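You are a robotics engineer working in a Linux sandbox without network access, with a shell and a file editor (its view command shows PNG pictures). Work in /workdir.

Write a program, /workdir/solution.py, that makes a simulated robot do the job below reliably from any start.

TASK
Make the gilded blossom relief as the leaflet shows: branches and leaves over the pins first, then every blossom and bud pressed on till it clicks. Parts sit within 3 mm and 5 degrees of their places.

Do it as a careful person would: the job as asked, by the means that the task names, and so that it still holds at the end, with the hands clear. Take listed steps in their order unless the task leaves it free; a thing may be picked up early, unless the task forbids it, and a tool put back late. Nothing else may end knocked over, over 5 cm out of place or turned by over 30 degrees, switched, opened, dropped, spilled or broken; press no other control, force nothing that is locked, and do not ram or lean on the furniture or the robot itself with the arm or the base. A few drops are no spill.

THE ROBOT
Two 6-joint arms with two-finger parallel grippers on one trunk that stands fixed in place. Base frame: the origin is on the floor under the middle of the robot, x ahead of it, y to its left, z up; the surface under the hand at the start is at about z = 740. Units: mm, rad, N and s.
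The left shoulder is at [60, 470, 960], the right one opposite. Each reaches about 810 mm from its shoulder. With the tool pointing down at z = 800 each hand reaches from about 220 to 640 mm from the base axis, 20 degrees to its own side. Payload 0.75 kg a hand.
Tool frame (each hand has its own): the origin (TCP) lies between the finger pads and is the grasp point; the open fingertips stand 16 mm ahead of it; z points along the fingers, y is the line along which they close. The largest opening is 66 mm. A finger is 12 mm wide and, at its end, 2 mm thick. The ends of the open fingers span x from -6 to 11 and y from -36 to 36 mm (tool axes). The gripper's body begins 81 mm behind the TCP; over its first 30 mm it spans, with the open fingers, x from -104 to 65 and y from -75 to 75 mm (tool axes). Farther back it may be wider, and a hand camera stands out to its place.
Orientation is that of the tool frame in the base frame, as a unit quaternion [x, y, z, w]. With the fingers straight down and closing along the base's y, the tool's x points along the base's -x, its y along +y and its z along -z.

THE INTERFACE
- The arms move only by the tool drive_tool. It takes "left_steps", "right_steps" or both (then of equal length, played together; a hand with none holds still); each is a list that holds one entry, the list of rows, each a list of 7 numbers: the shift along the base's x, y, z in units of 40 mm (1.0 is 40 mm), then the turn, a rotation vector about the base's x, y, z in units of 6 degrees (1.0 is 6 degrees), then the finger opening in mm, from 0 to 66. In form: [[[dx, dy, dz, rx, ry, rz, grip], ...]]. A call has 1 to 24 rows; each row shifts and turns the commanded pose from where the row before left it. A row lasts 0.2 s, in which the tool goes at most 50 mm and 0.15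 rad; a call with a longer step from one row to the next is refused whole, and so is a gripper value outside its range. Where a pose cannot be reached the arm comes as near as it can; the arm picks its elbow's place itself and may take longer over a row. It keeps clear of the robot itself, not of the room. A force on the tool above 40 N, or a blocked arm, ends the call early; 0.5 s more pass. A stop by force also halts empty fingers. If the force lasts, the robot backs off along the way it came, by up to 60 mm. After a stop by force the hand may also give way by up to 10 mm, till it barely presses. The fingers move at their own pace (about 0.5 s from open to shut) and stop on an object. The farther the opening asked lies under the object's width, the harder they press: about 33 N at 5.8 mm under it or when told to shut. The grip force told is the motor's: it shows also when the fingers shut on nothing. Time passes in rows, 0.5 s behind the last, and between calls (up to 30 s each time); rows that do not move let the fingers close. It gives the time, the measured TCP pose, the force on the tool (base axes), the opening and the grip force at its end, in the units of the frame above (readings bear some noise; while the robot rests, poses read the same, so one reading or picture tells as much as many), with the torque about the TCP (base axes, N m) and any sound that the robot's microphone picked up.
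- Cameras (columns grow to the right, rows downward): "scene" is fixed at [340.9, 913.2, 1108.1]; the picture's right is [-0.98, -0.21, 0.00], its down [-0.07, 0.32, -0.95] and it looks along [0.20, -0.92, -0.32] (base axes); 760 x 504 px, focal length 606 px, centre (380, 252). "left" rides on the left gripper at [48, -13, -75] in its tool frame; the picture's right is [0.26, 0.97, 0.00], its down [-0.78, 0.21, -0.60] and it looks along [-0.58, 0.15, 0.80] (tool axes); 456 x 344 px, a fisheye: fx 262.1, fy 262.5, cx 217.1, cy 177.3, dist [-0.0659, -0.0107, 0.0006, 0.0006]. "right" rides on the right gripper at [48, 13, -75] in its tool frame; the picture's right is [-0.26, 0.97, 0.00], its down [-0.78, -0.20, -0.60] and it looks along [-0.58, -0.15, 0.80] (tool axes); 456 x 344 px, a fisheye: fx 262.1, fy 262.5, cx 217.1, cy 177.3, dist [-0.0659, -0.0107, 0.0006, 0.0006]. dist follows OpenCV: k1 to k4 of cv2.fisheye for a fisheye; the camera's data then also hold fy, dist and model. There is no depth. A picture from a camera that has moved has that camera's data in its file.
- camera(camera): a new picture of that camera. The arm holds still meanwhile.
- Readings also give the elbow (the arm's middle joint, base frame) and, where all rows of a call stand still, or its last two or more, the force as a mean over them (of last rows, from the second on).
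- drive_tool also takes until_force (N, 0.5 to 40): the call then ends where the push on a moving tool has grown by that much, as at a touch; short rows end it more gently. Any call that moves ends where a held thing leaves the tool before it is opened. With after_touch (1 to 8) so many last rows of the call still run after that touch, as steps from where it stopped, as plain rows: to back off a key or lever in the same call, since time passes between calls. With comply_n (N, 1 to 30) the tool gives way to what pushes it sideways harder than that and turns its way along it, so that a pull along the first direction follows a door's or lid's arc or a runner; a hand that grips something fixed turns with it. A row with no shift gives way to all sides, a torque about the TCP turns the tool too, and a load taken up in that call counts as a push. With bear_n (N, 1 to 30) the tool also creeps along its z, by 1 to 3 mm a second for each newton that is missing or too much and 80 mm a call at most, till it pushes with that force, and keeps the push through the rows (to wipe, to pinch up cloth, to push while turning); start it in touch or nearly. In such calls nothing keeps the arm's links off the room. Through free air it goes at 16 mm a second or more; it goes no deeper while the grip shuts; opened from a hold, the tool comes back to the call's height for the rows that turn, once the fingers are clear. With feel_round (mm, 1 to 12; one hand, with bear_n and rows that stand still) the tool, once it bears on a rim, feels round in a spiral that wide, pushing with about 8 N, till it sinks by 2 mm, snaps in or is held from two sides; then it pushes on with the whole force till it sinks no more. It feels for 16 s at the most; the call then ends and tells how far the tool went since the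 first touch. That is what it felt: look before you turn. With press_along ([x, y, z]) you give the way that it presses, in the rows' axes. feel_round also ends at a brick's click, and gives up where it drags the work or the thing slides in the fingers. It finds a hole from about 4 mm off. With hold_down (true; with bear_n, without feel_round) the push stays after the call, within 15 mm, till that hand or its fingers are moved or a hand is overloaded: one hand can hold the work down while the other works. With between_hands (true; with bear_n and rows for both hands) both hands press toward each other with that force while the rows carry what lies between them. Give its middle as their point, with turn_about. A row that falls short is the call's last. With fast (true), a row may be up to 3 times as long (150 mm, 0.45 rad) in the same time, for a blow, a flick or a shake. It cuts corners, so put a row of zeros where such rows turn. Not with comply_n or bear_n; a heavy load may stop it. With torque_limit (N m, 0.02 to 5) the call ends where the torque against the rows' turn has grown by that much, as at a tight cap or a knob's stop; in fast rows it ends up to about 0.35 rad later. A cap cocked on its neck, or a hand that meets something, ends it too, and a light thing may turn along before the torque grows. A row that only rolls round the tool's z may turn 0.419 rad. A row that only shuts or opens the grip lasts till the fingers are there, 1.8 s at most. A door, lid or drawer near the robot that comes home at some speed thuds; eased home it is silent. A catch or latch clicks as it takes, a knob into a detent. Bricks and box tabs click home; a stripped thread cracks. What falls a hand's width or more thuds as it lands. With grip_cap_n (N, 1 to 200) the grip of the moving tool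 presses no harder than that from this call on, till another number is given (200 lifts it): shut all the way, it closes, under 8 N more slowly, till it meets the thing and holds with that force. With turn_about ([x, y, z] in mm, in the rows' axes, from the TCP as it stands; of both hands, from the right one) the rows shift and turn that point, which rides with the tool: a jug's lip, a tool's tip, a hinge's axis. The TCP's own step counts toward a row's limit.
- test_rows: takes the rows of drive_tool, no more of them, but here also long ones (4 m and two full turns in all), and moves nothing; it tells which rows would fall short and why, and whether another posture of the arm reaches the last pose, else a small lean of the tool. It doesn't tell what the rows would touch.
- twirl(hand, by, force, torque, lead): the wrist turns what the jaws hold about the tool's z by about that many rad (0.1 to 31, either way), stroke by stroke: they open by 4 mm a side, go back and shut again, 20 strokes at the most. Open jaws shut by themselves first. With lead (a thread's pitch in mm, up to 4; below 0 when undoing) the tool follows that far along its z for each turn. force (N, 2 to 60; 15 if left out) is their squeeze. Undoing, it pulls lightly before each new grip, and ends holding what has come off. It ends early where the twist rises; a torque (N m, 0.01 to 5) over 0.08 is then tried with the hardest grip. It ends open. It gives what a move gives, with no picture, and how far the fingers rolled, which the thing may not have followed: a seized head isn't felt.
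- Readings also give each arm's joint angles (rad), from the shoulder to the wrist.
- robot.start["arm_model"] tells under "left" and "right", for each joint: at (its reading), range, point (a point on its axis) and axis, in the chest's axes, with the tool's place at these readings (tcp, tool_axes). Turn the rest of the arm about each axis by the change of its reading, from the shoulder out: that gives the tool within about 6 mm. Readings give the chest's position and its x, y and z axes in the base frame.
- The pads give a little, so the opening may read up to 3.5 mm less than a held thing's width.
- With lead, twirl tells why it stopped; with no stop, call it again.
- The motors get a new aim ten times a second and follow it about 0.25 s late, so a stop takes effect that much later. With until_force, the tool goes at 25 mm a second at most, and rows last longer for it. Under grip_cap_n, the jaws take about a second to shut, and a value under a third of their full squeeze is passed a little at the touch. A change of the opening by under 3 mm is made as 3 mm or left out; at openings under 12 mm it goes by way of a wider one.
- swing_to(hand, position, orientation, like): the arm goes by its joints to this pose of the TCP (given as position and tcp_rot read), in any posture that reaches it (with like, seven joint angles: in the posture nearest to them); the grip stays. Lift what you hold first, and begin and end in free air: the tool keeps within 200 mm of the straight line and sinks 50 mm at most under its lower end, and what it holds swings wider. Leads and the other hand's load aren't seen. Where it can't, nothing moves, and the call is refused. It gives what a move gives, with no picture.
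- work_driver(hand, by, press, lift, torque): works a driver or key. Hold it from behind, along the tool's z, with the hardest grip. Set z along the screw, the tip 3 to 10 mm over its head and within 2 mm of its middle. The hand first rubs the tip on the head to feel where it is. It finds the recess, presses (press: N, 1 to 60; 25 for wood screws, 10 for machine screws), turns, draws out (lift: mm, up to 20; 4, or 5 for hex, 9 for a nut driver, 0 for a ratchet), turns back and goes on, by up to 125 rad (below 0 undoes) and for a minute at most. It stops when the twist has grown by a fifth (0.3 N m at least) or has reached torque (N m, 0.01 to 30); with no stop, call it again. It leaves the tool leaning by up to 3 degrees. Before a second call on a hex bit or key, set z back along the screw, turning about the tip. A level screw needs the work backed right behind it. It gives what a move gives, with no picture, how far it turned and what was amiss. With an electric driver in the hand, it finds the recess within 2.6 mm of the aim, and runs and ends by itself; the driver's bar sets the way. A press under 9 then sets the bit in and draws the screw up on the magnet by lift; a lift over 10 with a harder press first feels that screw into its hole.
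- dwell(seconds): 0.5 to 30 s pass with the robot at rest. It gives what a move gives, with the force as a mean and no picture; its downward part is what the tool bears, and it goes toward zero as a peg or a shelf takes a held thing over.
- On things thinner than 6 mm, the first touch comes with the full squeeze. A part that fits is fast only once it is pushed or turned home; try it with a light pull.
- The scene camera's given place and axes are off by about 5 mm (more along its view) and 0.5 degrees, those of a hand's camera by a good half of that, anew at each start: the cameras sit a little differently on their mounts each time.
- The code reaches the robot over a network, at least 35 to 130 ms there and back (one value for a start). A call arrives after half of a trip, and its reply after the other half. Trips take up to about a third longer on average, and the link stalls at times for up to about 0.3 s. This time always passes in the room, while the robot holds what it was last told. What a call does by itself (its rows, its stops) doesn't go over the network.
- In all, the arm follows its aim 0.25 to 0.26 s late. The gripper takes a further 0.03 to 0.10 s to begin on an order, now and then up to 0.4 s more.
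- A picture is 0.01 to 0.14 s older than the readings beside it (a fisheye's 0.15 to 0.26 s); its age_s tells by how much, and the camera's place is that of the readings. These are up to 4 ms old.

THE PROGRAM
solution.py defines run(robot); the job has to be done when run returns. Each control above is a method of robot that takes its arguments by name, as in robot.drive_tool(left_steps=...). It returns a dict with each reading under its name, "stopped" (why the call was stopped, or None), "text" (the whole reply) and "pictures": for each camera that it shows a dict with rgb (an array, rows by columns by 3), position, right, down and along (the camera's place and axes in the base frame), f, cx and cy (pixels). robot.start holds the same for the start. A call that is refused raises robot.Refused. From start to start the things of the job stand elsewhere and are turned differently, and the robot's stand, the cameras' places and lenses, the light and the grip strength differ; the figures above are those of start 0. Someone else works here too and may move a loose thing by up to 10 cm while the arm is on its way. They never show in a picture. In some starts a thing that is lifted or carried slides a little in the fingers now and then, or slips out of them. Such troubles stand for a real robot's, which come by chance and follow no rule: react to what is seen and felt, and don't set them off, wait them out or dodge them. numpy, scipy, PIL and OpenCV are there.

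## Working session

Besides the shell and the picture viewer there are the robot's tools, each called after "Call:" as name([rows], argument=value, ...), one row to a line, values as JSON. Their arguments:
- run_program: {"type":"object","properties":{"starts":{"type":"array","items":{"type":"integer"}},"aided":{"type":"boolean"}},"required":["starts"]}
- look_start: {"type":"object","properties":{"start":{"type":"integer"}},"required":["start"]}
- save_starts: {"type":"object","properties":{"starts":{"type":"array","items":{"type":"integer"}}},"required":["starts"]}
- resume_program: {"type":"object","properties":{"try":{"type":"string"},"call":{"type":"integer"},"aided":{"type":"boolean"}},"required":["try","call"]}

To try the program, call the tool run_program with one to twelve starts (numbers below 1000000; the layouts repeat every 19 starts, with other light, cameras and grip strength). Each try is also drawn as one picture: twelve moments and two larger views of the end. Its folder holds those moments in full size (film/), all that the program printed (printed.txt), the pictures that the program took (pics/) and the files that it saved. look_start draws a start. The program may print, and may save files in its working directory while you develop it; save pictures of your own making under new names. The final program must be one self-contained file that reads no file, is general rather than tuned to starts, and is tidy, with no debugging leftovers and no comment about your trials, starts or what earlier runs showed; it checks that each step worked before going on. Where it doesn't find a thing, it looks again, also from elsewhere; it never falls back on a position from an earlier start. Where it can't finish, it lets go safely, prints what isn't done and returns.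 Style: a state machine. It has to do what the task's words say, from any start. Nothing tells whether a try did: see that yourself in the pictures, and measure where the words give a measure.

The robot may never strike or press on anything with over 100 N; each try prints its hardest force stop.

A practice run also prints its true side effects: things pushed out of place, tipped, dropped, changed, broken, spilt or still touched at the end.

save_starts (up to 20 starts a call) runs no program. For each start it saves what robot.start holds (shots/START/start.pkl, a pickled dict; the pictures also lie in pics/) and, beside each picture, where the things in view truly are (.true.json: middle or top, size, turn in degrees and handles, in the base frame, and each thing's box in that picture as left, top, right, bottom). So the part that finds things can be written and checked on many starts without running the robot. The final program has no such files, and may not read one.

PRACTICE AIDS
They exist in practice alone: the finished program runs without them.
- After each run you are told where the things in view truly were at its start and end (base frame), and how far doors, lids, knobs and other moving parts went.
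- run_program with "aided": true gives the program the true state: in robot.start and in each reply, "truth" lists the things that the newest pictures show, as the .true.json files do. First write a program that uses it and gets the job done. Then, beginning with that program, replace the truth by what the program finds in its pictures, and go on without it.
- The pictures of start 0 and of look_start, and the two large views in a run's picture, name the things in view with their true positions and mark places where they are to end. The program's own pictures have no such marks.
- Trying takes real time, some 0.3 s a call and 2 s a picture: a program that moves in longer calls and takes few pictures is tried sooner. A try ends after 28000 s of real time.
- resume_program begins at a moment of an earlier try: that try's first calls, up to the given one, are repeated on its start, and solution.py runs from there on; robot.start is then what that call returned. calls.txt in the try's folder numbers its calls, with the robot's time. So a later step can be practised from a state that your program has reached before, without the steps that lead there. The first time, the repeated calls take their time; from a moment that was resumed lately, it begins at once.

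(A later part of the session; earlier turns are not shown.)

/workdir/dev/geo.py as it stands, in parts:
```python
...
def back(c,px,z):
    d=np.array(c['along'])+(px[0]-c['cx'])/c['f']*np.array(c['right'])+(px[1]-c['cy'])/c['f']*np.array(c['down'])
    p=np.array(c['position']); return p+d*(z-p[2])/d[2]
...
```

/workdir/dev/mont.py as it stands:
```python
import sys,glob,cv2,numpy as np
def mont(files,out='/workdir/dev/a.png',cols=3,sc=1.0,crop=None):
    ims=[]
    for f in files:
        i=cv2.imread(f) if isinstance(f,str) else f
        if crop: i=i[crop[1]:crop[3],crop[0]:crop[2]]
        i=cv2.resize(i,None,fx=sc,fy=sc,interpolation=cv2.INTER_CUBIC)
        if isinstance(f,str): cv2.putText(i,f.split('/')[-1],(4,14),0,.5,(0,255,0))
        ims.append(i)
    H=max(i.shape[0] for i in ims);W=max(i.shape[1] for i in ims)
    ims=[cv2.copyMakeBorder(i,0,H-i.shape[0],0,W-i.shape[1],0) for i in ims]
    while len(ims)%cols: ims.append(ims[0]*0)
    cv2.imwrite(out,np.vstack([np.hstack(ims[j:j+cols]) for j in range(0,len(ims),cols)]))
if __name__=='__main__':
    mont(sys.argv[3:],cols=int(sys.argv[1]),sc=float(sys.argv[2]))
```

View /workdir/dev/a.png

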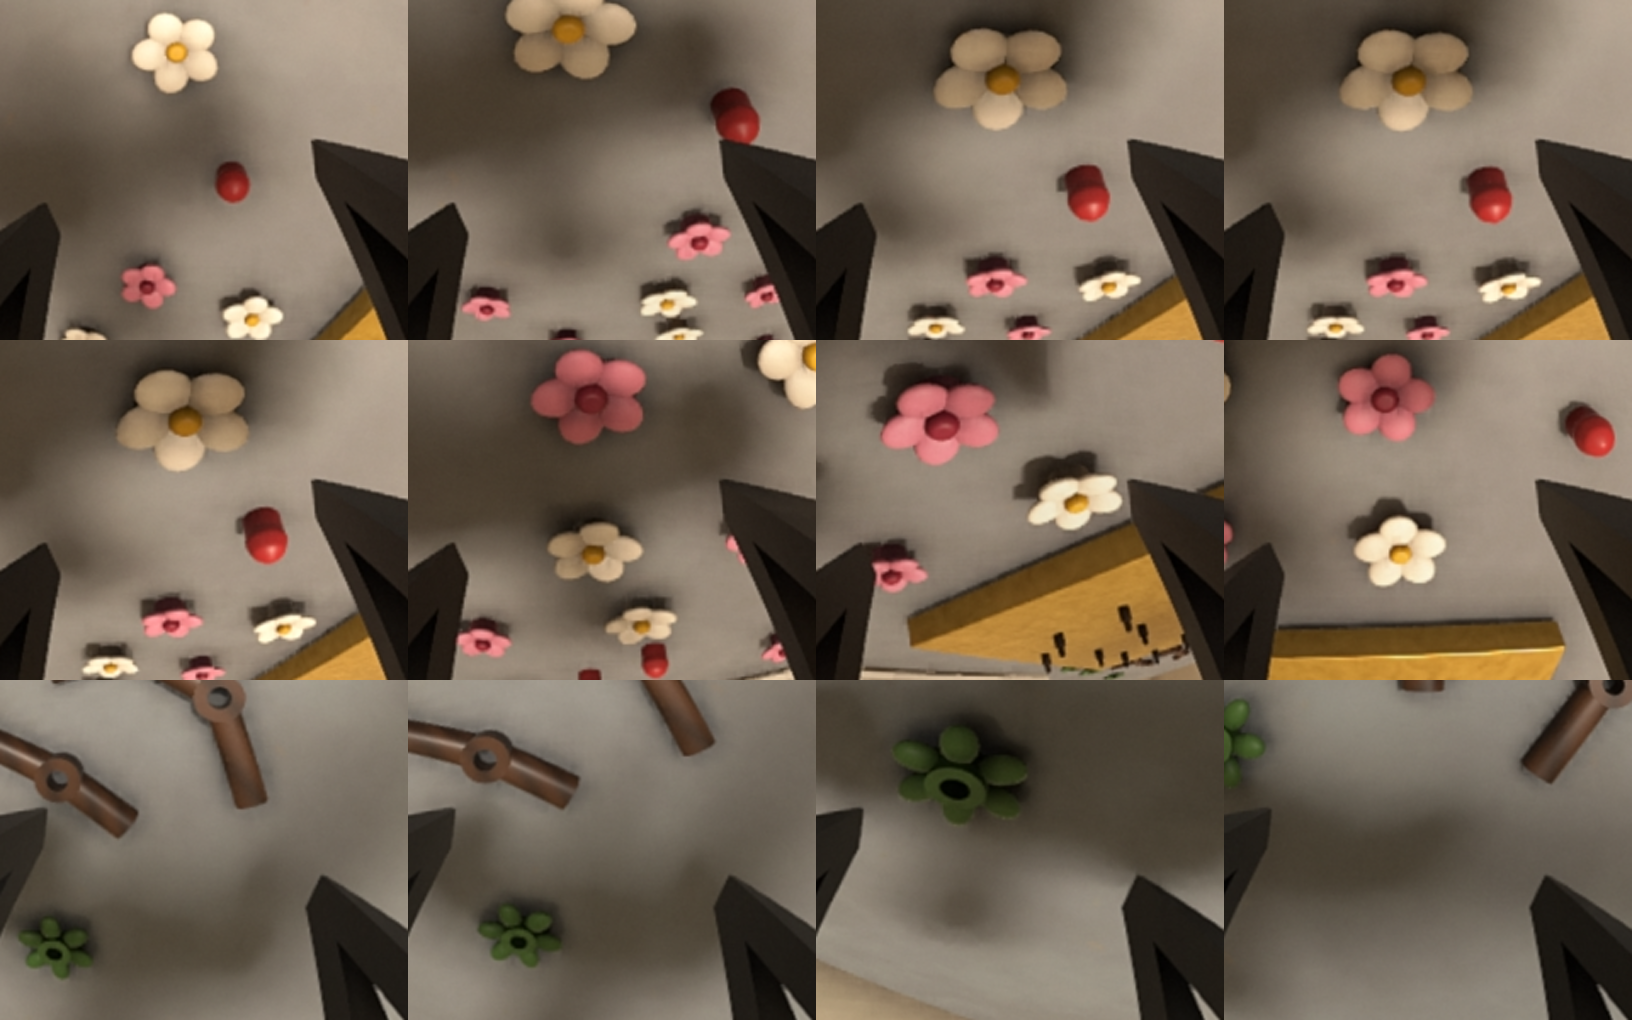

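View /workdir/dev/b.png

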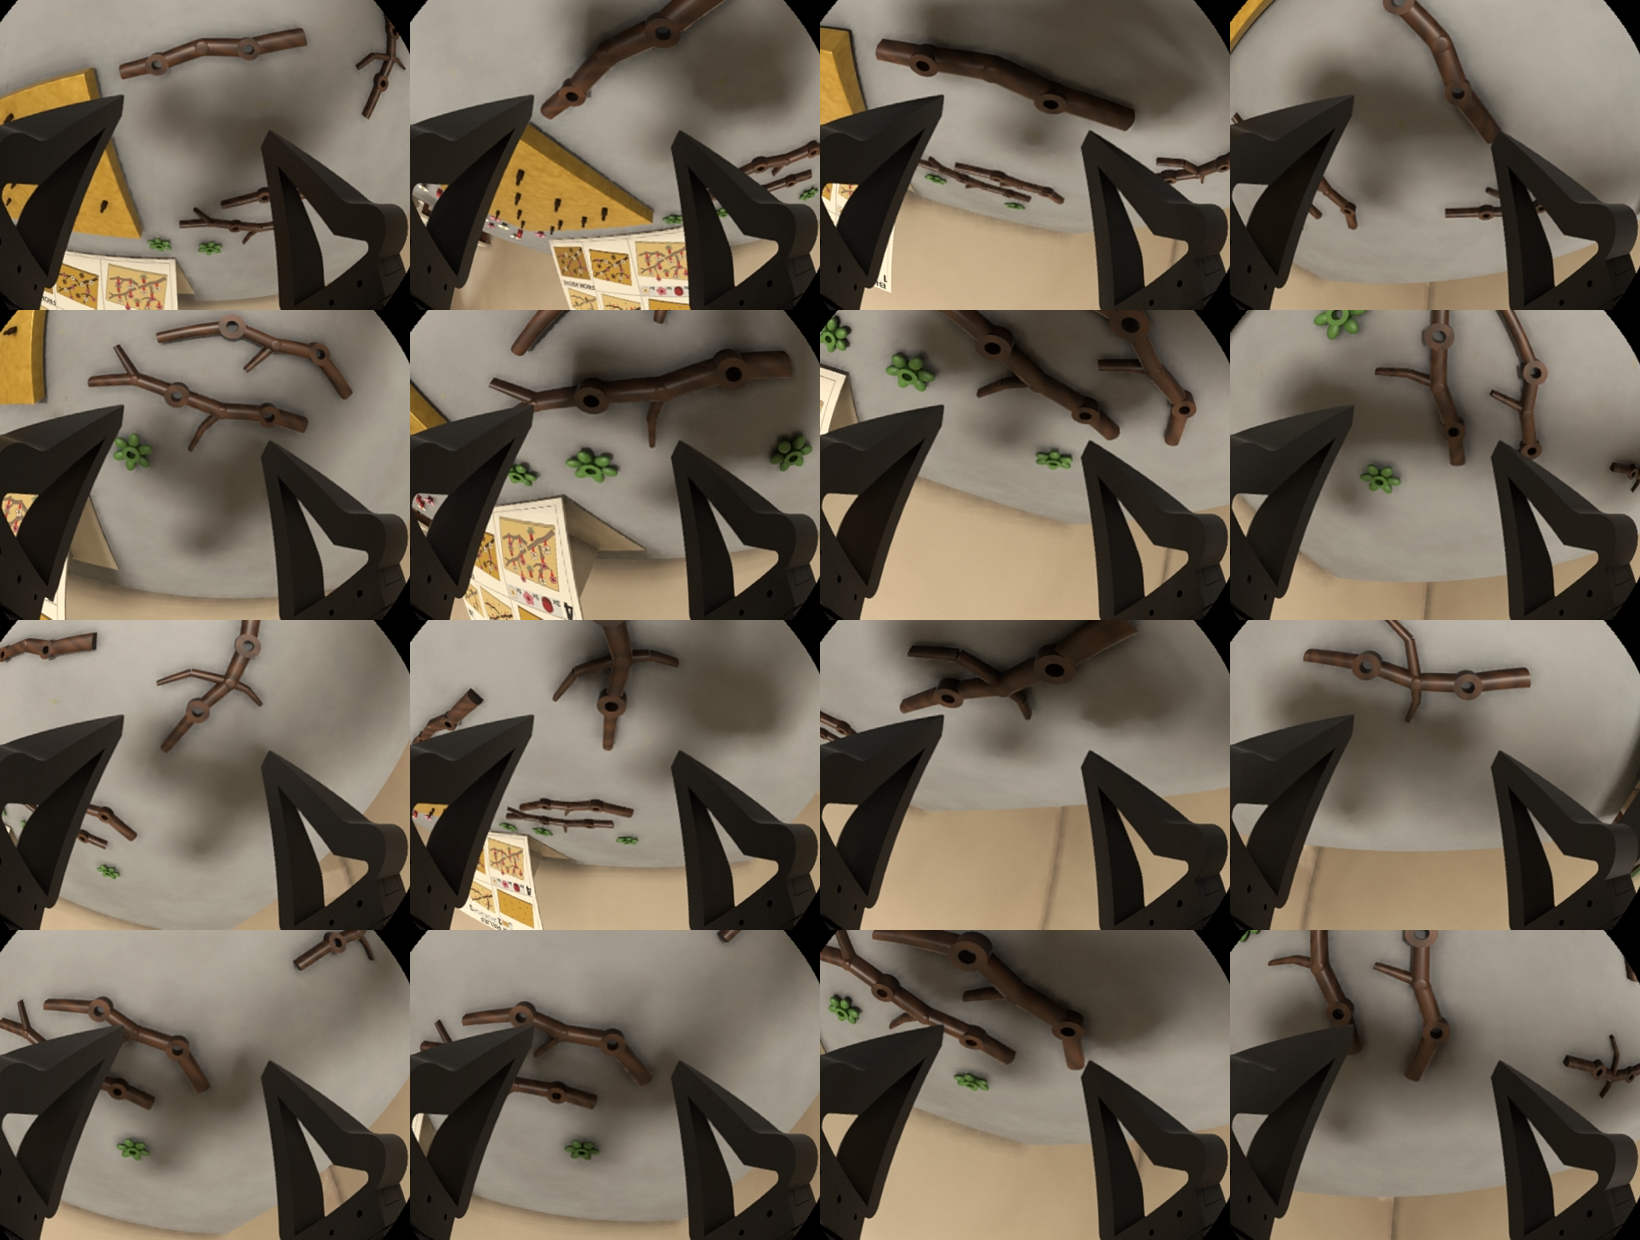

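```bash
cd /workdir
cat > dev/vis0.py <<'E'
import numpy as np, cv2
from scipy.spatial.transform import Rotation as Rot
def rz(a):
    c,s=np.cos(a),np.sin(a); return np.array([[c,-s,0],[s,c,0],[0,0,1.]])
def frame(R=np.eye(3),p=(0,0,0)):
    T=np.eye(4); T[:3,:3]=R; T[:3,3]=p; return T
def inv(T): return frame(T[:3,:3].T,-T[:3,:3].T@T[:3,3])
def apply(T,P): return P@T[:3,:3].T+T[:3,3]
def expm(v): return cv2.Rodrigues(np.asarray(v,float))[0]
def logm(R): return Rot.from_matrix(R).as_rotvec()
def flat(x,y,yaw,z=740.): return frame(rz(yaw),(x,y,z))
class Picture:
    def __init__(s,d):
        s.rgb=np.asarray(d['rgb']); s.h,s.w=s.rgb.shape[:2]
        R=np.array([d['right'],d['down'],d['along']],float).T
        u,_,vt=np.linalg.svd(R); s.told=frame(u@vt,d['position'])
        s.f=np.array([d['f'],d.get('fy',d['f'])]); s.c=np.array([d['cx'],d['cy']])
        s.dist=np.array(d['dist']) if d.get('model')=='fisheye' else None
    def project(s,P):
        if s.dist is None: return P[...,:2]/np.maximum(P[...,2:],1e-3)*s.f+s.c
        r=np.maximum(np.hypot(P[...,0],P[...,1]),1e-9); t=np.minimum(np.arctan2(r,P[...,2]),1.6); q=t*t; k=s.dist
        return P[...,:2]*(t*(1+q*(k[0]+q*(k[1]+q*(k[2]+q*k[3]))))/r)[...,None]*s.f+s.c
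    def rays(s,uv):
        m=(uv-s.c)/s.f; d=np.maximum(np.linalg.norm(m,axis=-1),1e-9)
        if s.dist is None: t=np.arctan(d)
        else:
            t=d.copy(); k=s.dist
            for _ in range(12): q=t*t; t=np.minimum(d/(1+q*(k[0]+q*(k[1]+q*(k[2]+q*k[3])))),1.5)
        return np.concatenate([m*(np.sin(t)/d)[...,None],np.cos(t)[...,None]],-1)
E
python3 - <<'E'
import sys,pickle; sys.path.insert(0,'dev')
from vis0 import *; from mont import mont
PINS=np.array([(-105,-70),(-45,-35),(-88,-5),(-75,55),(-125,36),(-20,60),(30,85),(20,8),(75,50),(85,0),(90,-50),(25,-55),(-40,-86)],float)
o=[]
for run in ('005_start4','005_start6'):
  L=pickle.load(open(f'runs/{run}/log.pkl','rb')); t=L[0][3]['truth'][0]; T=flat(*t['centre'][:2],np.radians(t['yaw']))
  P=[l for l in L if l[0]=='pic']
  for l in P[0:3]+P[22:25]:
    p=Picture(l[3]['pictures'][l[1]]); im=p.rgb[...,::-1].copy()
    C=np.array([[-150,-110,18],[150,-110,18],[150,110,18],[-150,110,18],[-150,-110,18.]])
    E=np.vstack([np.linspace(C[i],C[i+1],60) for i in range(4)]+[np.linspace([*q,18],[*q,36],8) for q in PINS])
    for u in p.project(apply(inv(p.told)@T,E)): cv2.circle(im,tuple(int(x) for x in u),0,(255,0,0),2)
    o.append(im)
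  for l in L:
    if l[0]=='move' and 'hand' in l[3]['text']: print([x for x in l[3]['text'].split('\n') if 'hand' in x])
mont(o,cols=3,sc=1)
E
```

```text
['right hand out of reach, approached as far as the arm can: row 5 (row 5: the arm would meet the other arm; short by 17.0 mm and 0.035 rad)']
["right hand out of reach, approached as far as the arm can: row 5 (row 5: the arm can't take that pose from this posture; short by 2.0 mm and 0.087 rad)"]
["right hand out of reach, approached as far as the arm can: row 1 (row 1: the arm can't take that pose from this posture; short by 2.0 mm and 0.087 rad)"]
["right hand out of reach, approached as far as the arm can: row 1 (row 1: the arm can't take that pose from this posture; short by 29.0 mm and 0.087 rad)"]
['left hand out of reach, approached as far as the arm can: row 10 (row 10: joint 4 at its end (1 is at the shoulder); short by 18.0 mm and 0.122 rad)']
['left hand out of reach, approached as far as the arm can: row 3 (row 3: joint 4 at its end (1 is at the shoulder); short by 6.0 mm and 0.122 rad)']
['left hand out of reach, approached as far as the arm can: row 7 (row 7: joint 4 at its end (1 is at the shoulder); short by 4.0 mm and 0.07 rad)']
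['left hand out of reach, approached as far as the arm can: row 3 (row 3: joint 4 at its end (1 is at the shoulder); short by 11.0 mm and 0.122 rad)']
['left hand out of reach, approached as far as the arm can: row 10 (row 10: joint 4 at its end (1 is at the shoulder); short by 20.0 mm and 0.087 rad)']
["left hand out of reach, approached as far as the arm can: row 5 (row 5: the arm can't take that pose from this posture; short by 1.0 mm and 0.052 rad)"]
['left hand out of reach, approached as far as the arm can: row 7 (row 7: joint 4 at its end (1 is at the shoulder); short by 21.0 mm and 0.087 rad)']
['left hand out of reach, approached as far as the arm can: row 3 (row 3: joint 4 at its end (1 is at the shoulder); short by 10.0 mm and 0.122 rad)']
['left hand out of reach, approached as far as the arm can: row 6 (row 6: joint 4 at its end (1 is at the shoulder); short by 10.0 mm and 0.087 rad)']
['left hand out of reach, approached as far as the arm can: row 3 (row 3: joint 4 at its end (1 is at the shoulder); short by 3.0 mm and 0.07 rad)']
['left hand out of reach, approached as far as the arm can: row 11 (row 11: joint 4 at its end (1 is at the shoulder); short by 8.0 mm and 0.07 rad)']
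['left hand out of reach, approached as far as the arm can: row 3 (row 3: joint 4 at its end (1 is at the shoulder); short by 6.0 mm and 0.14 rad)']
['left hand out of reach, approached as far as the arm can: row 6 (row 6: joint 4 at its end (1 is at the shoulder); short by 22.0 mm and 0.122 rad)']
['left hand out of reach, approached as far as the arm can: row 3 (row 3: joint 4 at its end (1 is at the shoulder); short by 6.0 mm and 0.07 rad)']
['left hand out of reach, approached as far as the arm can: row 10 (row 10: joint 4 at its end (1 is at the shoulder); short by 20.0 mm and 0.087 rad)']
```

View /workdir/dev/a.png

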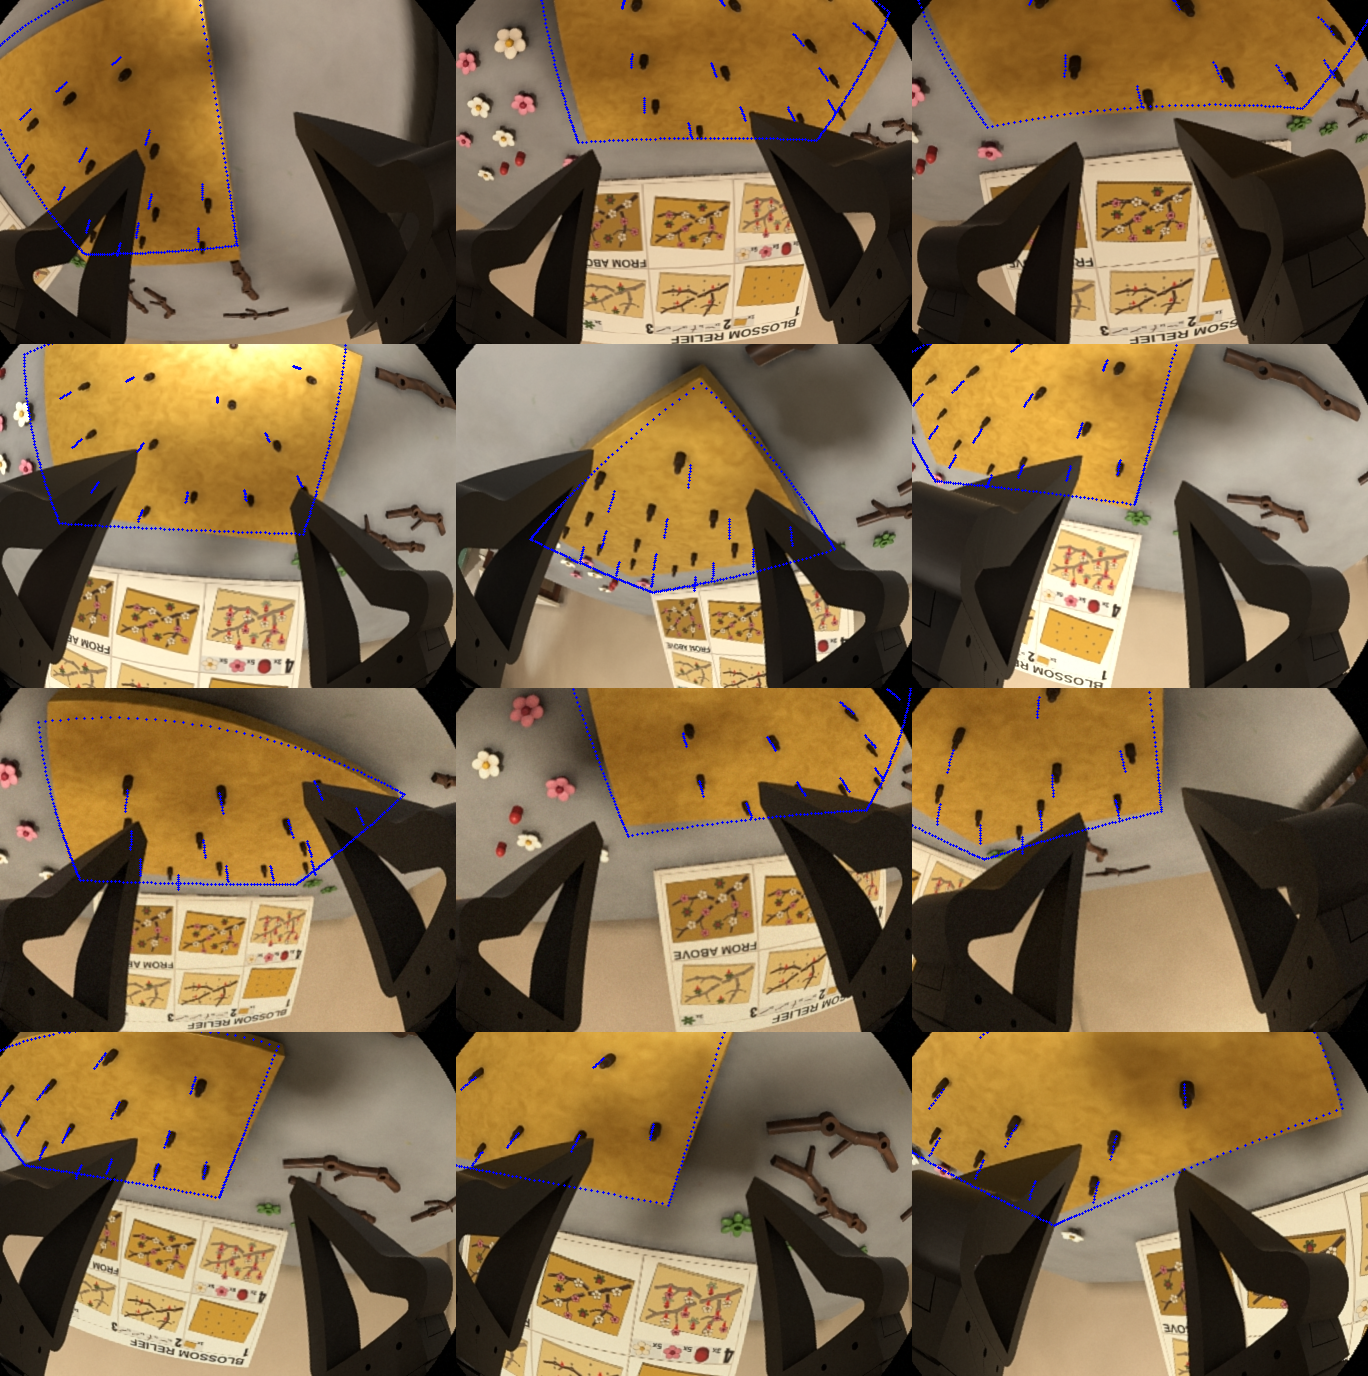

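```bash
cd /workdir; cat > dev/vis1.py <<'E'
from vis0 import *
COLOUR={'table':(160,150,135),'gold':(195,140,45),'pin':(38,27,17),'wood':(80,52,36),'pink':(215,112,118),'ruby':(135,42,48),
        'white':(240,220,190),'amber':(205,145,42),'green':(75,105,42),'red':(160,38,30),'finger':(35,30,25)}
MATS=list(COLOUR)
def features(rgb):
    l=np.log(np.asarray(rgb,np.float32)+12)
    return np.stack([.2*l.sum(-1),l[...,0]-l[...,1],.7*(l[...,1]-l[...,2])],-1)
LOOK=features([COLOUR[m] for m in MATS])
RING=np.stack([np.cos(np.arange(32)*np.pi/16),np.sin(np.arange(32)*np.pi/16)],1)
class Hull:
    def __init__(s,mat,pts): s.mat=MATS.index(mat); s.pts=np.asarray(pts,float); s.mid=s.pts.mean(0)
    def rim(s,eye):
        d=s.pts-eye; u=d/np.linalg.norm(d,axis=1)[:,None]; a=u.mean(0)
        if (u@a).min()<.05*np.linalg.norm(a): a=np.array([0,0,-1.])
        e=np.cross(a,[.6,.8,.013]); g=np.stack([u@e,u@np.cross(a/np.linalg.norm(a),e)],1)/np.maximum(u@a,1e-3)[:,None]
        return s.pts[cv2.convexHull(g.astype(np.float32)*1000,returnPoints=False)[:,0]]
class Blob:
    def __init__(s,mat,mid,axes): s.mat=MATS.index(mat); s.mid=np.asarray(mid,float); s.A=np.asarray(axes,float); s.Ai=np.linalg.inv(s.A)
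    def rim(s,eye):
        c=s.Ai@(eye-s.mid); n=c@c; a=np.cross(c,[.6,.8,.013]); b=np.cross(c,a)
        B=np.array([a/np.linalg.norm(a),b/np.linalg.norm(b)])*np.sqrt(max(1-1/n,1e-6))
        return (c/n+RING@B)@s.A.T+s.mid
def drum(mat,x,y,r,z0,z1): return Hull(mat,[(x+r*c,y+r*s,z) for z in (z0,z1) for c,s in RING])
def contour(pic,bodies,mask=None,step=1.6):
    """bodies: list of (solids, T camera<-body). Returns visible edge samples."""
    items=[]
    for b,(solids,T) in enumerate(bodies):
        eye=inv(T)[:3,3]
        for k,s in enumerate(solids):
            m=apply(T,s.mid); big=s.mat==1
            if not big and s.mat!=10 and m[2]<.25*np.linalg.norm(m): continue
            P=s.rim(eye); P=np.vstack([P,P[:1]])
            Q=apply(T,P); Q/=np.linalg.norm(Q,axis=1)[:,None]
            L=np.concatenate([[0],np.cumsum(np.linalg.norm(np.diff(Q,axis=0),axis=1)+1e-9)])*pic.f[0]
            t=np.linspace(0,L[-1],max(12,int(L[-1]/(step*(2.5 if big else 1)))),endpoint=False)
            P=np.stack([np.interp(t,L,P[:,i]) for i in range(3)],1)
            uv=pic.project(apply(T,P))
            items.append((1e9 if big else np.linalg.norm(m),b,k,s.mat,P,uv))
    items.sort(key=lambda i:-i[0])
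    label=np.zeros((pic.h*2,pic.w*2),np.int32)
    for j,it in enumerate(items): cv2.fillPoly(label,[np.round((it[5]*2+.5)*16).astype(np.int32)],j+1,shift=4)
    mats=np.array([0]+[it[3] for it in items]+[-1])
    if mask is not None: label[mask]=len(items)+1
    pic.label=mats[label]
    if not items: return None
    N=[]
    for it in items:
        uv=it[5]; t=np.roll(uv,-1,0)-np.roll(uv,1,0); n=np.stack([t[:,1],-t[:,0]],1); n/=np.linalg.norm(n,axis=1)[:,None]+1e-9
        N.append(n*np.sign((n*(uv-uv.mean(0))).sum()))
    cnt=[len(it[5]) for it in items]
    e=dict(P=np.vstack([it[4] for it in items]),uv=np.vstack([it[5] for it in items]),n=np.vstack(N),
           body=np.repeat([it[1] for it in items],cnt),solid=np.repeat([it[2] for it in items],cnt),item=np.repeat(np.arange(len(items))+1,cnt))
    def at(off):
        q=np.round((e['uv']+off*e['n'])*2+.5).astype(int); return label[np.clip(q[:,1],0,pic.h*2-1),np.clip(q[:,0],0,pic.w*2-1)]
    e['inner']=mats[e['item']]; o=at(1.2); e['outer']=mats[o]
    uv=e['uv']
    ok=(mats[at(-1.)]==e['inner'])&(mats[at(-2.2)]==e['inner'])&(o<e['item'])&(e['outer']!=e['inner'])&(mats[at(2.6)]==e['outer'])
    ok&=(uv>4).all(1)&(uv[:,0]<pic.w-5)&(uv[:,1]<pic.h-5)
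    if pic.dist is not None: ok&=np.linalg.norm(uv-[pic.w/2,pic.h/2],axis=1)<236
    return {k:v[ok] for k,v in e.items()}
def measure(pic,e,reach):
    if not hasattr(pic,'feat'): pic.img=pic.rgb.astype(np.float32); pic.feat=features(pic.rgb)
    t=np.arange(-reach-3,reach+3.01,.5)
    uv=(e['uv'][:,None]+t[None,:,None]*e['n'][:,None]).astype(np.float32)
    F=cv2.remap(pic.feat,uv,None,cv2.INTER_LINEAR,borderMode=cv2.BORDER_REPLICATE)
    d=LOOK[e['inner']]-LOOK[e['outer']]
    g=np.einsum('ijk,ik->ij',F,d/np.maximum((d*d).sum(1),.05)[:,None])
    W=len(t)-12
    resp=(sum(g[:,6-k:6-k+W]-g[:,6+k:6+k+W] for k in (1,2,3,4)))/3.2
    score=np.minimum(resp,1+.2*(resp-1))*np.exp(-.5*(t[6:-6]/(1.1*reach))**2)
    j=score.argmax(1); i=np.arange(len(j)); e['strength']=resp[i,j]
    C=cv2.remap(pic.img,uv,None,cv2.INTER_LINEAR,borderMode=cv2.BORDER_REPLICATE)[i[:,None],j[:,None]+np.arange(13)]
    cin,cout=C[:,1:3].mean(1),C[:,10:12].mean(1); dc=cin-cout
    a=np.einsum('ijk,ik->ij',C-cout[:,None],dc/((dc*dc).sum(1)+1)[:,None])
    slope=np.maximum(a[:,:-1]-a[:,1:],0)[:,1:-1]**2
    off=t[6+j]+(slope@(np.arange(10)-4.5)*.5)/(slope.sum(1)+1e-6)
    e['off']=off; e['aim']=(e['uv']*e['n']).sum(1)+off
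    e['good']=(e['strength']>.3)&(j>0)&(j<W-1)
    return e
def twist(x,about):
    R=expm(x[:3]); return frame(R,about-R@about+x[3:])
def solve(res,x0,prior,scale,iters=4,eps=None):
    """robust Gauss-Newton; res(x)->(residuals, weights)"""
    x=np.array(x0,float)
    for _ in range(iters):
        r,w=res(x); J=np.stack([(res(x+d)[0]-r)/1e-4 for d in np.eye(len(x))*1e-4],1)
        w=w/(1+(r/scale)**2)**2
        H=J.T@(J*w[:,None]); x=x-np.linalg.solve(H+prior,J.T@(w*r)+prior@x)
    return x,H
def draw(pic,e,sc=2):
    im=cv2.resize(pic.rgb[...,::-1],None,fx=sc,fy=sc,interpolation=cv2.INTER_CUBIC)
    if e is None: return im
    for uv,o,g in zip(e['uv'],e['off'],e['good']):
        q=tuple(int(round(v)) for v in (uv+.5)*sc-.5); cv2.circle(im,q,0,(0,255,0) if g and abs(o)<.8 else (255,255,0) if g else (0,0,255),1)
    return im
E
cat > dev/fit0.py <<'E'
import sys,pickle,time; sys.path.insert(0,'/workdir/dev')
from vis1 import *; from mont import mont
np.set_printoptions(precision=2,suppress=True,linewidth=160)
PINS=np.array([(-105,-70),(-45,-35),(-88,-5),(-75,55),(-125,36),(-20,60),(30,85),(20,8),(75,50),(85,0),(90,-50),(25,-55),(-40,-86)],float)
def panel(PINS=PINS,r1=3.5,h1=29,r2=2.2,h2=36,W=150,D=110,H=18,hb=2.):
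    S=[Hull('gold',[(x,y,z) for x in(-W,W) for y in(-D,D) for z in(0,H)])]
    for x,y in PINS:
        S+=[drum('pin',x,y,r1,H,h1),Hull('pin',[(x+r2*k*c,y+r2*k*s,z) for k,z in [(1,h1)]+[(np.cos(a),h2-hb+hb*np.sin(a)) for a in np.linspace(0,1.45,5)] for c,s in RING[::2]])]
    return S
def darkmask(pic):
    m=(cv2.GaussianBlur(pic.rgb.astype('f4'),(0,0),1).max(2)<75).astype('u1')
    n,l,st,_=cv2.connectedComponentsWithStats(m); m=np.isin(l,[i for i in range(1,n) if st[i,4]>1500]).astype('u1')
    return cv2.resize(cv2.dilate(m,np.ones((7,7))),None,fx=2,fy=2,interpolation=0)>0
def fit(pic,S,T0,mask,sched=(24,16,10,6,3,2)):
    x=np.zeros(6); prior=np.diag([1/.07**2]*3+[1/10**2]*3); about=np.array([0,0,90.])
    for reach in sched:
        e=contour(pic,[(S,twist(x,about)@T0)],mask)
        if e is None or len(e['uv'])<20: return None,None
        e=measure(pic,e,reach)
        w=e['good']*np.where(e['solid']==0,.5,1.)
        x,H=solve(lambda x:((pic.project(apply(twist(x,about)@T0,e['P']))*e['n']).sum(1)-e['aim'],w),x,prior,reach*.5)
    return twist(x,about)@T0,measure(pic,contour(pic,[(S,twist(x,about)@T0)],mask),2)
if __name__=='__main__':
  S=panel(); o=[]; out=[]
  for run in ('005_start4','005_start6'):
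    L=pickle.load(open(f'runs/{run}/log.pkl','rb')); t=L[0][3]['truth'][0]; T=flat(*t['centre'][:2],np.radians(t['yaw']))
    P=[l for l in L if l[0]=='pic']
    for l in P[0:14]+P[22:36]:
      p=Picture(l[3]['pictures'][l[1]]); t0=time.time(); mask=darkmask(p)
      Tc,e=fit(p,S,inv(p.told)@T,mask)
      if Tc is None: continue
      true=T@inv(Tc); q=(e['good']&(abs(e['off'])<1)); 
      tool=frame(Rot.from_quat(l[2][l[1]+'_tcp_rot']).as_matrix(),l[2][l[1]+'_position'])
      tt=true@inv(p.told)@tool; dR=logm(tt[:3,:3]@tool[:3,:3].T)
      print(l[1][0],np.array(l[2][l[1]+'_joint angles'])[[0,1,3,4,5,6]],'dp',tt[:3,3]-tool[:3,3],'dr',np.degrees(dR),'tool',np.degrees(tool[:3,:3].T@dR),len(q),round(q.mean(),2),round(q[e['solid']>0].mean(),2),round(time.time()-t0,2))
      o.append(draw(p,e)); out.append((run,l,Tc,q[e['solid']>0].mean()))
  mont([o[0],o[2],o[15],o[17]],cols=2,sc=.9)
  pickle.dump(out,open('dev/fit0.pkl','wb'))
E
python3 dev/fit0.py
```

```text
r [ 0.9   0.68  1.21  0.09  1.18 -0.72] dp [ 0.91 -6.84  0.51] dr [-3.06  0.34 -0.03] tool [-0.39  3.05  0.12] 389 0.83 0.76 0.11
r [ 0.92  0.65  1.23 -0.34  0.97  0.86] dp [-1.4  -2.33 -2.21] dr [-2.89 -0.11 -0.45] tool [ 2.79  0.5  -0.75] 357 0.89 0.84 0.1
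r [ 0.87  0.85  1.09 -0.5   0.81  0.97] dp [-0.66 -1.95 -2.7 ] dr [-2.23  0.14 -0.77] tool [ 2.24  0.52 -0.54] 347 0.83 0.79 0.09
r [ 0.81  0.55  1.41  0.04  1.07 -0.17] dp [-1.55 -4.92  1.4 ] dr [-2.92  0.56 -0.02] tool [ 1.22  2.71 -0.08] 380 0.8 0.82 0.1
r [ 0.86  0.62  1.39 -0.02  0.88  0.05] dp [-3.06 -5.29 -3.02] dr [-2.51 -0.13  0.04] tool [ 1.74  1.74 -0.5 ] 294 0.74 0.68 0.09
r [ 0.65  0.74  1.02  0.07  1.28 -0.53] dp [-2.52 -5.5  -1.28] dr [-2.68  0.26 -0.27] tool [0.87 2.55 0.18] 316 0.83 0.88 0.09
r [ 0.84  0.64  1.5   0.39  0.68 -0.86] dp [-2.19 -5.48 -3.27] dr [-2.54  1.7   0.78] tool [-1.54  2.75 -0.13] 371 0.69 0.66 0.09
r [ 0.85  0.71  1.15 -0.24  0.86  0.47] dp [-1.79 -2.75 -3.21] dr [-2.66  0.14 -0.47] tool [ 2.23  1.38 -0.63] 391 0.87 0.83 0.1
r [ 0.79  0.68  1.33  0.14  0.7  -0.28] dp [-2.94 -4.23 -4.51] dr [-2.45  0.57  0.25] tool [ 0.71  2.36 -0.59] 454 0.79 0.7 0.1
r [ 0.84  0.65  1.3  -0.62  0.85  1.15] dp [ 1.01 -1.06 -0.66] dr [-2.19  0.36 -0.85] tool [ 2.26  0.41 -0.6 ] 190 0.92 0.84 0.08
r [ 0.45  0.7   1.31  0.72  0.83 -1.29] dp [-6.08 -1.26 -4.64] dr [-1.88  0.86  1.02] tool [-0.89  2.06 -0.53] 402 0.82 0.78 0.09
r [ 0.7   0.97  0.56 -0.01  1.59  0.02] dp [-3.05 -3.92 -0.12] dr [-2.94  0.25 -0.85] tool [2.16 2.04 0.79] 326 0.9 0.85 0.09
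r [ 0.92  0.87  0.88 -0.11  1.14  0.34] dp [-2.05 -3.89 -3.69] dr [-2.74 -0.29 -0.4 ] tool [ 2.43  1.34 -0.27] 461 0.82 0.75 0.09
r [ 0.83  0.71  1.11 -0.01  1.07  0.06] dp [-2.01 -4.2  -2.21] dr [-2.66  0.2  -0.27] tool [ 1.78  2.   -0.15] 421 0.85 0.77 0.09
l [ 0.79  0.87  0.73 -0.03  1.49  0.47] dp [-2.41 -1.61  3.33] dr [-3.79  1.28  3.58] tool [ 3.77  0.03 -3.82] 360 0.94 0.92 0.1
l [ 0.63  0.41  1.9   0.44  0.53 -0.86] dp [5.18 2.84 6.48] dr [-2.89  0.92  6.08] tool [-0.51 -2.43 -6.32] 402 0.72 0.75 0.1
l [ 0.8   0.37  1.73 -0.37  0.73  0.81] dp [-2.65  0.31  2.99] dr [-4.39  1.72  4.52] tool [ 2.44  0.83 -6.01] 339 0.87 0.82 0.09
l [ 1.12  0.73  1.36 -0.61  0.76  1.21] dp [-3.73  1.64  0.06] dr [-4.32  2.85  4.08] tool [ 2.07  1.52 -6.07] 411 0.74 0.68 0.09
l [ 0.86  0.69  1.24 -0.02  1.19  0.41] dp [-3.52 -1.8   2.86] dr [-3.55  1.18  4.43] tool [ 3.59 -0.48 -4.52] 288 0.74 0.57 0.09
l [ 0.69  0.6   1.56  0.37  0.67 -0.77] dp [4.59 1.54 7.38] dr [-3.32  1.57  5.66] tool [ 0.16 -2.7  -6.18] 486 0.79 0.7 0.1
l [ 0.69  0.83  0.85  0.25  1.2  -0.79] dp [ 0.86 -0.61  7.81] dr [-3.81  1.77  4.37] tool [ 0.65 -3.48 -4.92] 335 0.91 0.86 0.09
l [ 0.95  0.79  0.98 -0.22  1.04  0.56] dp [-2.86  0.11  3.14] dr [-4.34  2.34  3.61] tool [ 3.18  0.2  -5.21] 439 0.88 0.85 0.1
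l [ 0.71  0.93  0.96  0.16  0.69 -0.26] dp [3.06 2.8  7.22] dr [-4.29  2.41  4.49] tool [ 1.42 -1.8  -6.25] 307 0.8 0.76 0.08
l [ 0.86  0.88  1.11  0.46  0.83 -0.97] dp [ 3.73 -0.28  8.81] dr [-2.49  2.35  5.2 ] tool [-0.36 -2.61 -5.64] 296 0.79 0.73 0.08
l [ 0.81  1.04  0.55 -0.01  1.52 -0.09] dp [-2.39 -1.22  3.88] dr [-3.88  1.6   3.69] tool [ 3.54 -1.99 -3.84] 456 0.87 0.82 0.1
l [ 0.81  0.67  1.44  0.3   0.66 -0.62] dp [4.06 1.31 8.24] dr [-3.5   2.38  5.22] tool [ 0.91 -2.56 -6.15] 437 0.75 0.76 0.1
l [ 0.98  0.98  0.81 -0.55  1.01  1.04] dp [-2.85  1.24  0.72] dr [-4.79  2.76  3.05] tool [ 2.51  2.13 -5.39] 420 0.83 0.79 0.1
l [ 0.79  0.49  1.59  0.35  0.78 -0.81] dp [ 3.49 -0.01  6.77] dr [-3.33  1.82  5.24] tool [ 0.21 -3.11 -5.67] 432 0.75 0.76 0.1
r [ 0.96  0.58  1.55 -0.4   0.6   0.74] dp [ 2.94 -0.51  2.75] dr [-2.11 -1.84  4.08] tool [ 0.48 -0.64 -4.89] 378 0.79 0.71 0.1
r [ 0.8   0.68  1.24 -0.33  0.94  0.86] dp [ 5.05 -1.08  4.58] dr [-2.17 -0.28  4.13] tool [ 0.35 -0.09 -4.66] 285 0.86 0.8 0.09
r [ 0.73  0.76  1.27  0.77  0.8  -1.32] dp [3.41 2.33 4.72] dr [-0.18 -3.09  3.1 ] tool [ 0.41  0.33 -4.35] 392 0.78 0.7 0.09
r [ 0.67  0.58  1.36  0.15  0.86 -0.44] dp [5.73 2.46 4.61] dr [-0.82 -1.72  4.11] tool [ 0.32 -0.21 -4.51] 378 0.83 0.79 0.08
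r [ 0.82  0.89  0.9  -0.06  0.97  0.11] dp [5.28 1.44 3.7 ] dr [-1.5  -1.43  4.03] tool [ 0.39 -0.13 -4.51] 367 0.79 0.73 0.09
r [ 0.85  0.91  0.76  0.3   1.22 -0.84] dp [3.32 4.55 4.35] dr [-0.06 -1.86  4.24] tool [ 0.14  0.25 -4.62] 301 0.81 0.72 0.1
r [ 0.68  0.82  0.94 -0.03  1.23  0.09] dp [6.12 1.12 2.74] dr [-0.8  -1.04  4.33] tool [ 0.57 -0.49 -4.46] 294 0.84 0.77 0.1
r [ 0.99  0.9   0.8  -0.04  1.07  0.12] dp [4.6  1.1  4.38] dr [-1.14 -1.41  4.38] tool [ 0.12 -0.01 -4.74] 298 0.81 0.77 0.1
r [ 0.81  1.01  0.67 -0.12  1.35  0.74] dp [ 5.31 -2.21  2.64] dr [-0.78 -0.44  4.51] tool [ 0.08 -0.44 -4.57] 362 0.81 0.77 0.1
r [ 0.86  0.98  0.83 -0.01  1.29  0.34] dp [ 4.07 -1.34  4.27] dr [1.15 0.69 4.21] tool [-1.5   0.03 -4.16] 284 0.54 0.43 0.1
r [ 0.86  0.76  1.15 -0.12  1.13  0.77] dp [ 4.16 -1.54  1.17] dr [-1.22 -1.02  4.48] tool [ 0.68 -0.92 -4.62] 376 0.68 0.64 0.09
r [ 0.86  0.56  1.37 -0.1   0.85  0.29] dp [5.76 0.5  4.55] dr [-1.34 -1.25  4.18] tool [ 0.2  -0.19 -4.56] 424 0.73 0.74 0.1
r [ 0.97  0.89  0.74 -0.11  1.21  0.38] dp [4.96 0.14 4.42] dr [-1.15 -1.14  4.33] tool [ 0.16 -0.24 -4.61] 428 0.77 0.78 0.1
r [ 0.52  0.7   1.3   0.67  0.79 -1.21] dp [4.71 2.71 4.36] dr [-0.7  -3.05  3.18] tool [ 0.57 -0.02 -4.42] 394 0.84 0.78 0.1
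l [ 0.89  0.41  1.8  -0.66  0.64  1.26] dp [-2.71 -2.09  2.73] dr [-1.8   0.83  1.99] tool [ 0.59  0.65 -2.67] 358 0.83 0.79 0.11
l [ 0.64  0.79  1.1  -0.14  1.06  0.62] dp [-1.22 -0.38  2.81] dr [-1.47  0.64  2.3 ] tool [ 0.93  0.53 -2.59] 176 0.85 0.8 0.09
l [ 0.6   0.98  0.86  0.3   0.9  -0.62] dp [-0.81  1.33  1.54] dr [-1.5  -0.07  2.46] tool [-0.55 -1.4  -2.45] 362 0.77 0.69 0.1
l [ 0.94  0.57  1.51 -0.39  0.85  1.01] dp [-2.61 -2.06  2.31] dr [-1.61  0.57  2.12] tool [ 0.76  0.38 -2.59] 403 0.79 0.77 0.11
l [ 0.85  0.48  1.74 -0.64  0.62  1.23] dp [-2.75 -1.57  2.11] dr [-1.87  0.67  2.01] tool [ 0.65  0.5  -2.7 ] 394 0.81 0.78 0.1
l [ 0.65  0.8   1.02  0.35  1.06 -0.88] dp [ 1.14 -0.48  2.98] dr [-0.92  0.73  2.61] tool [-0.22 -0.88 -2.71] 402 0.86 0.81 0.1
l [ 0.72  0.65  1.43 -0.28  0.6   0.49] dp [-1.36 -0.43  2.91] dr [-1.73  0.77  2.17] tool [ 0.64  0.05 -2.81] 309 0.83 0.78 0.1
l [ 0.63  0.89  0.7  -0.09  1.29  0.33] dp [-0.26 -0.16  3.26] dr [-1.37  0.68  2.2 ] tool [ 0.85  0.23 -2.53] 234 0.94 0.9 0.09
l [ 0.81  0.81  0.93  0.28  1.16 -0.82] dp [ 1.27 -1.78  4.34] dr [-0.63  0.97  2.39] tool [ 0.08 -0.68 -2.57] 292 0.88 0.81 0.09
l [ 0.74  0.58  1.41 -0.41  0.84  0.89] dp [-2.02 -1.04  2.73] dr [-1.76  0.63  2.12] tool [ 0.68  0.57 -2.69] 277 0.87 0.82 0.09
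l [ 0.61  0.71  1.12  0.07  1.16 -0.3 ] dp [-0.52 -0.22  2.86] dr [-1.16  0.24  2.43] tool [ 0.47 -0.79 -2.54] 371 0.81 0.79 0.1
l [ 0.89  0.61  1.49 -0.18  0.82  0.54] dp [-2.07 -1.45  1.09] dr [-1.54  0.17  2.25] tool [ 0.82 -0.47 -2.57] 353 0.82 0.74 0.1
l [ 0.73  0.92  0.71  0.2   1.28 -0.64] dp [ 0.64 -0.72  3.47] dr [-1.06  0.75  2.45] tool [ 0.19 -0.92 -2.61] 310 0.88 0.83 0.09
l [ 0.85  0.56  1.45  0.23  0.6  -0.4 ] dp [ 0.78 -0.47  3.37] dr [-1.36  0.87  2.3 ] tool [-0.03 -0.81 -2.69] 394 0.84 0.8 0.09
```

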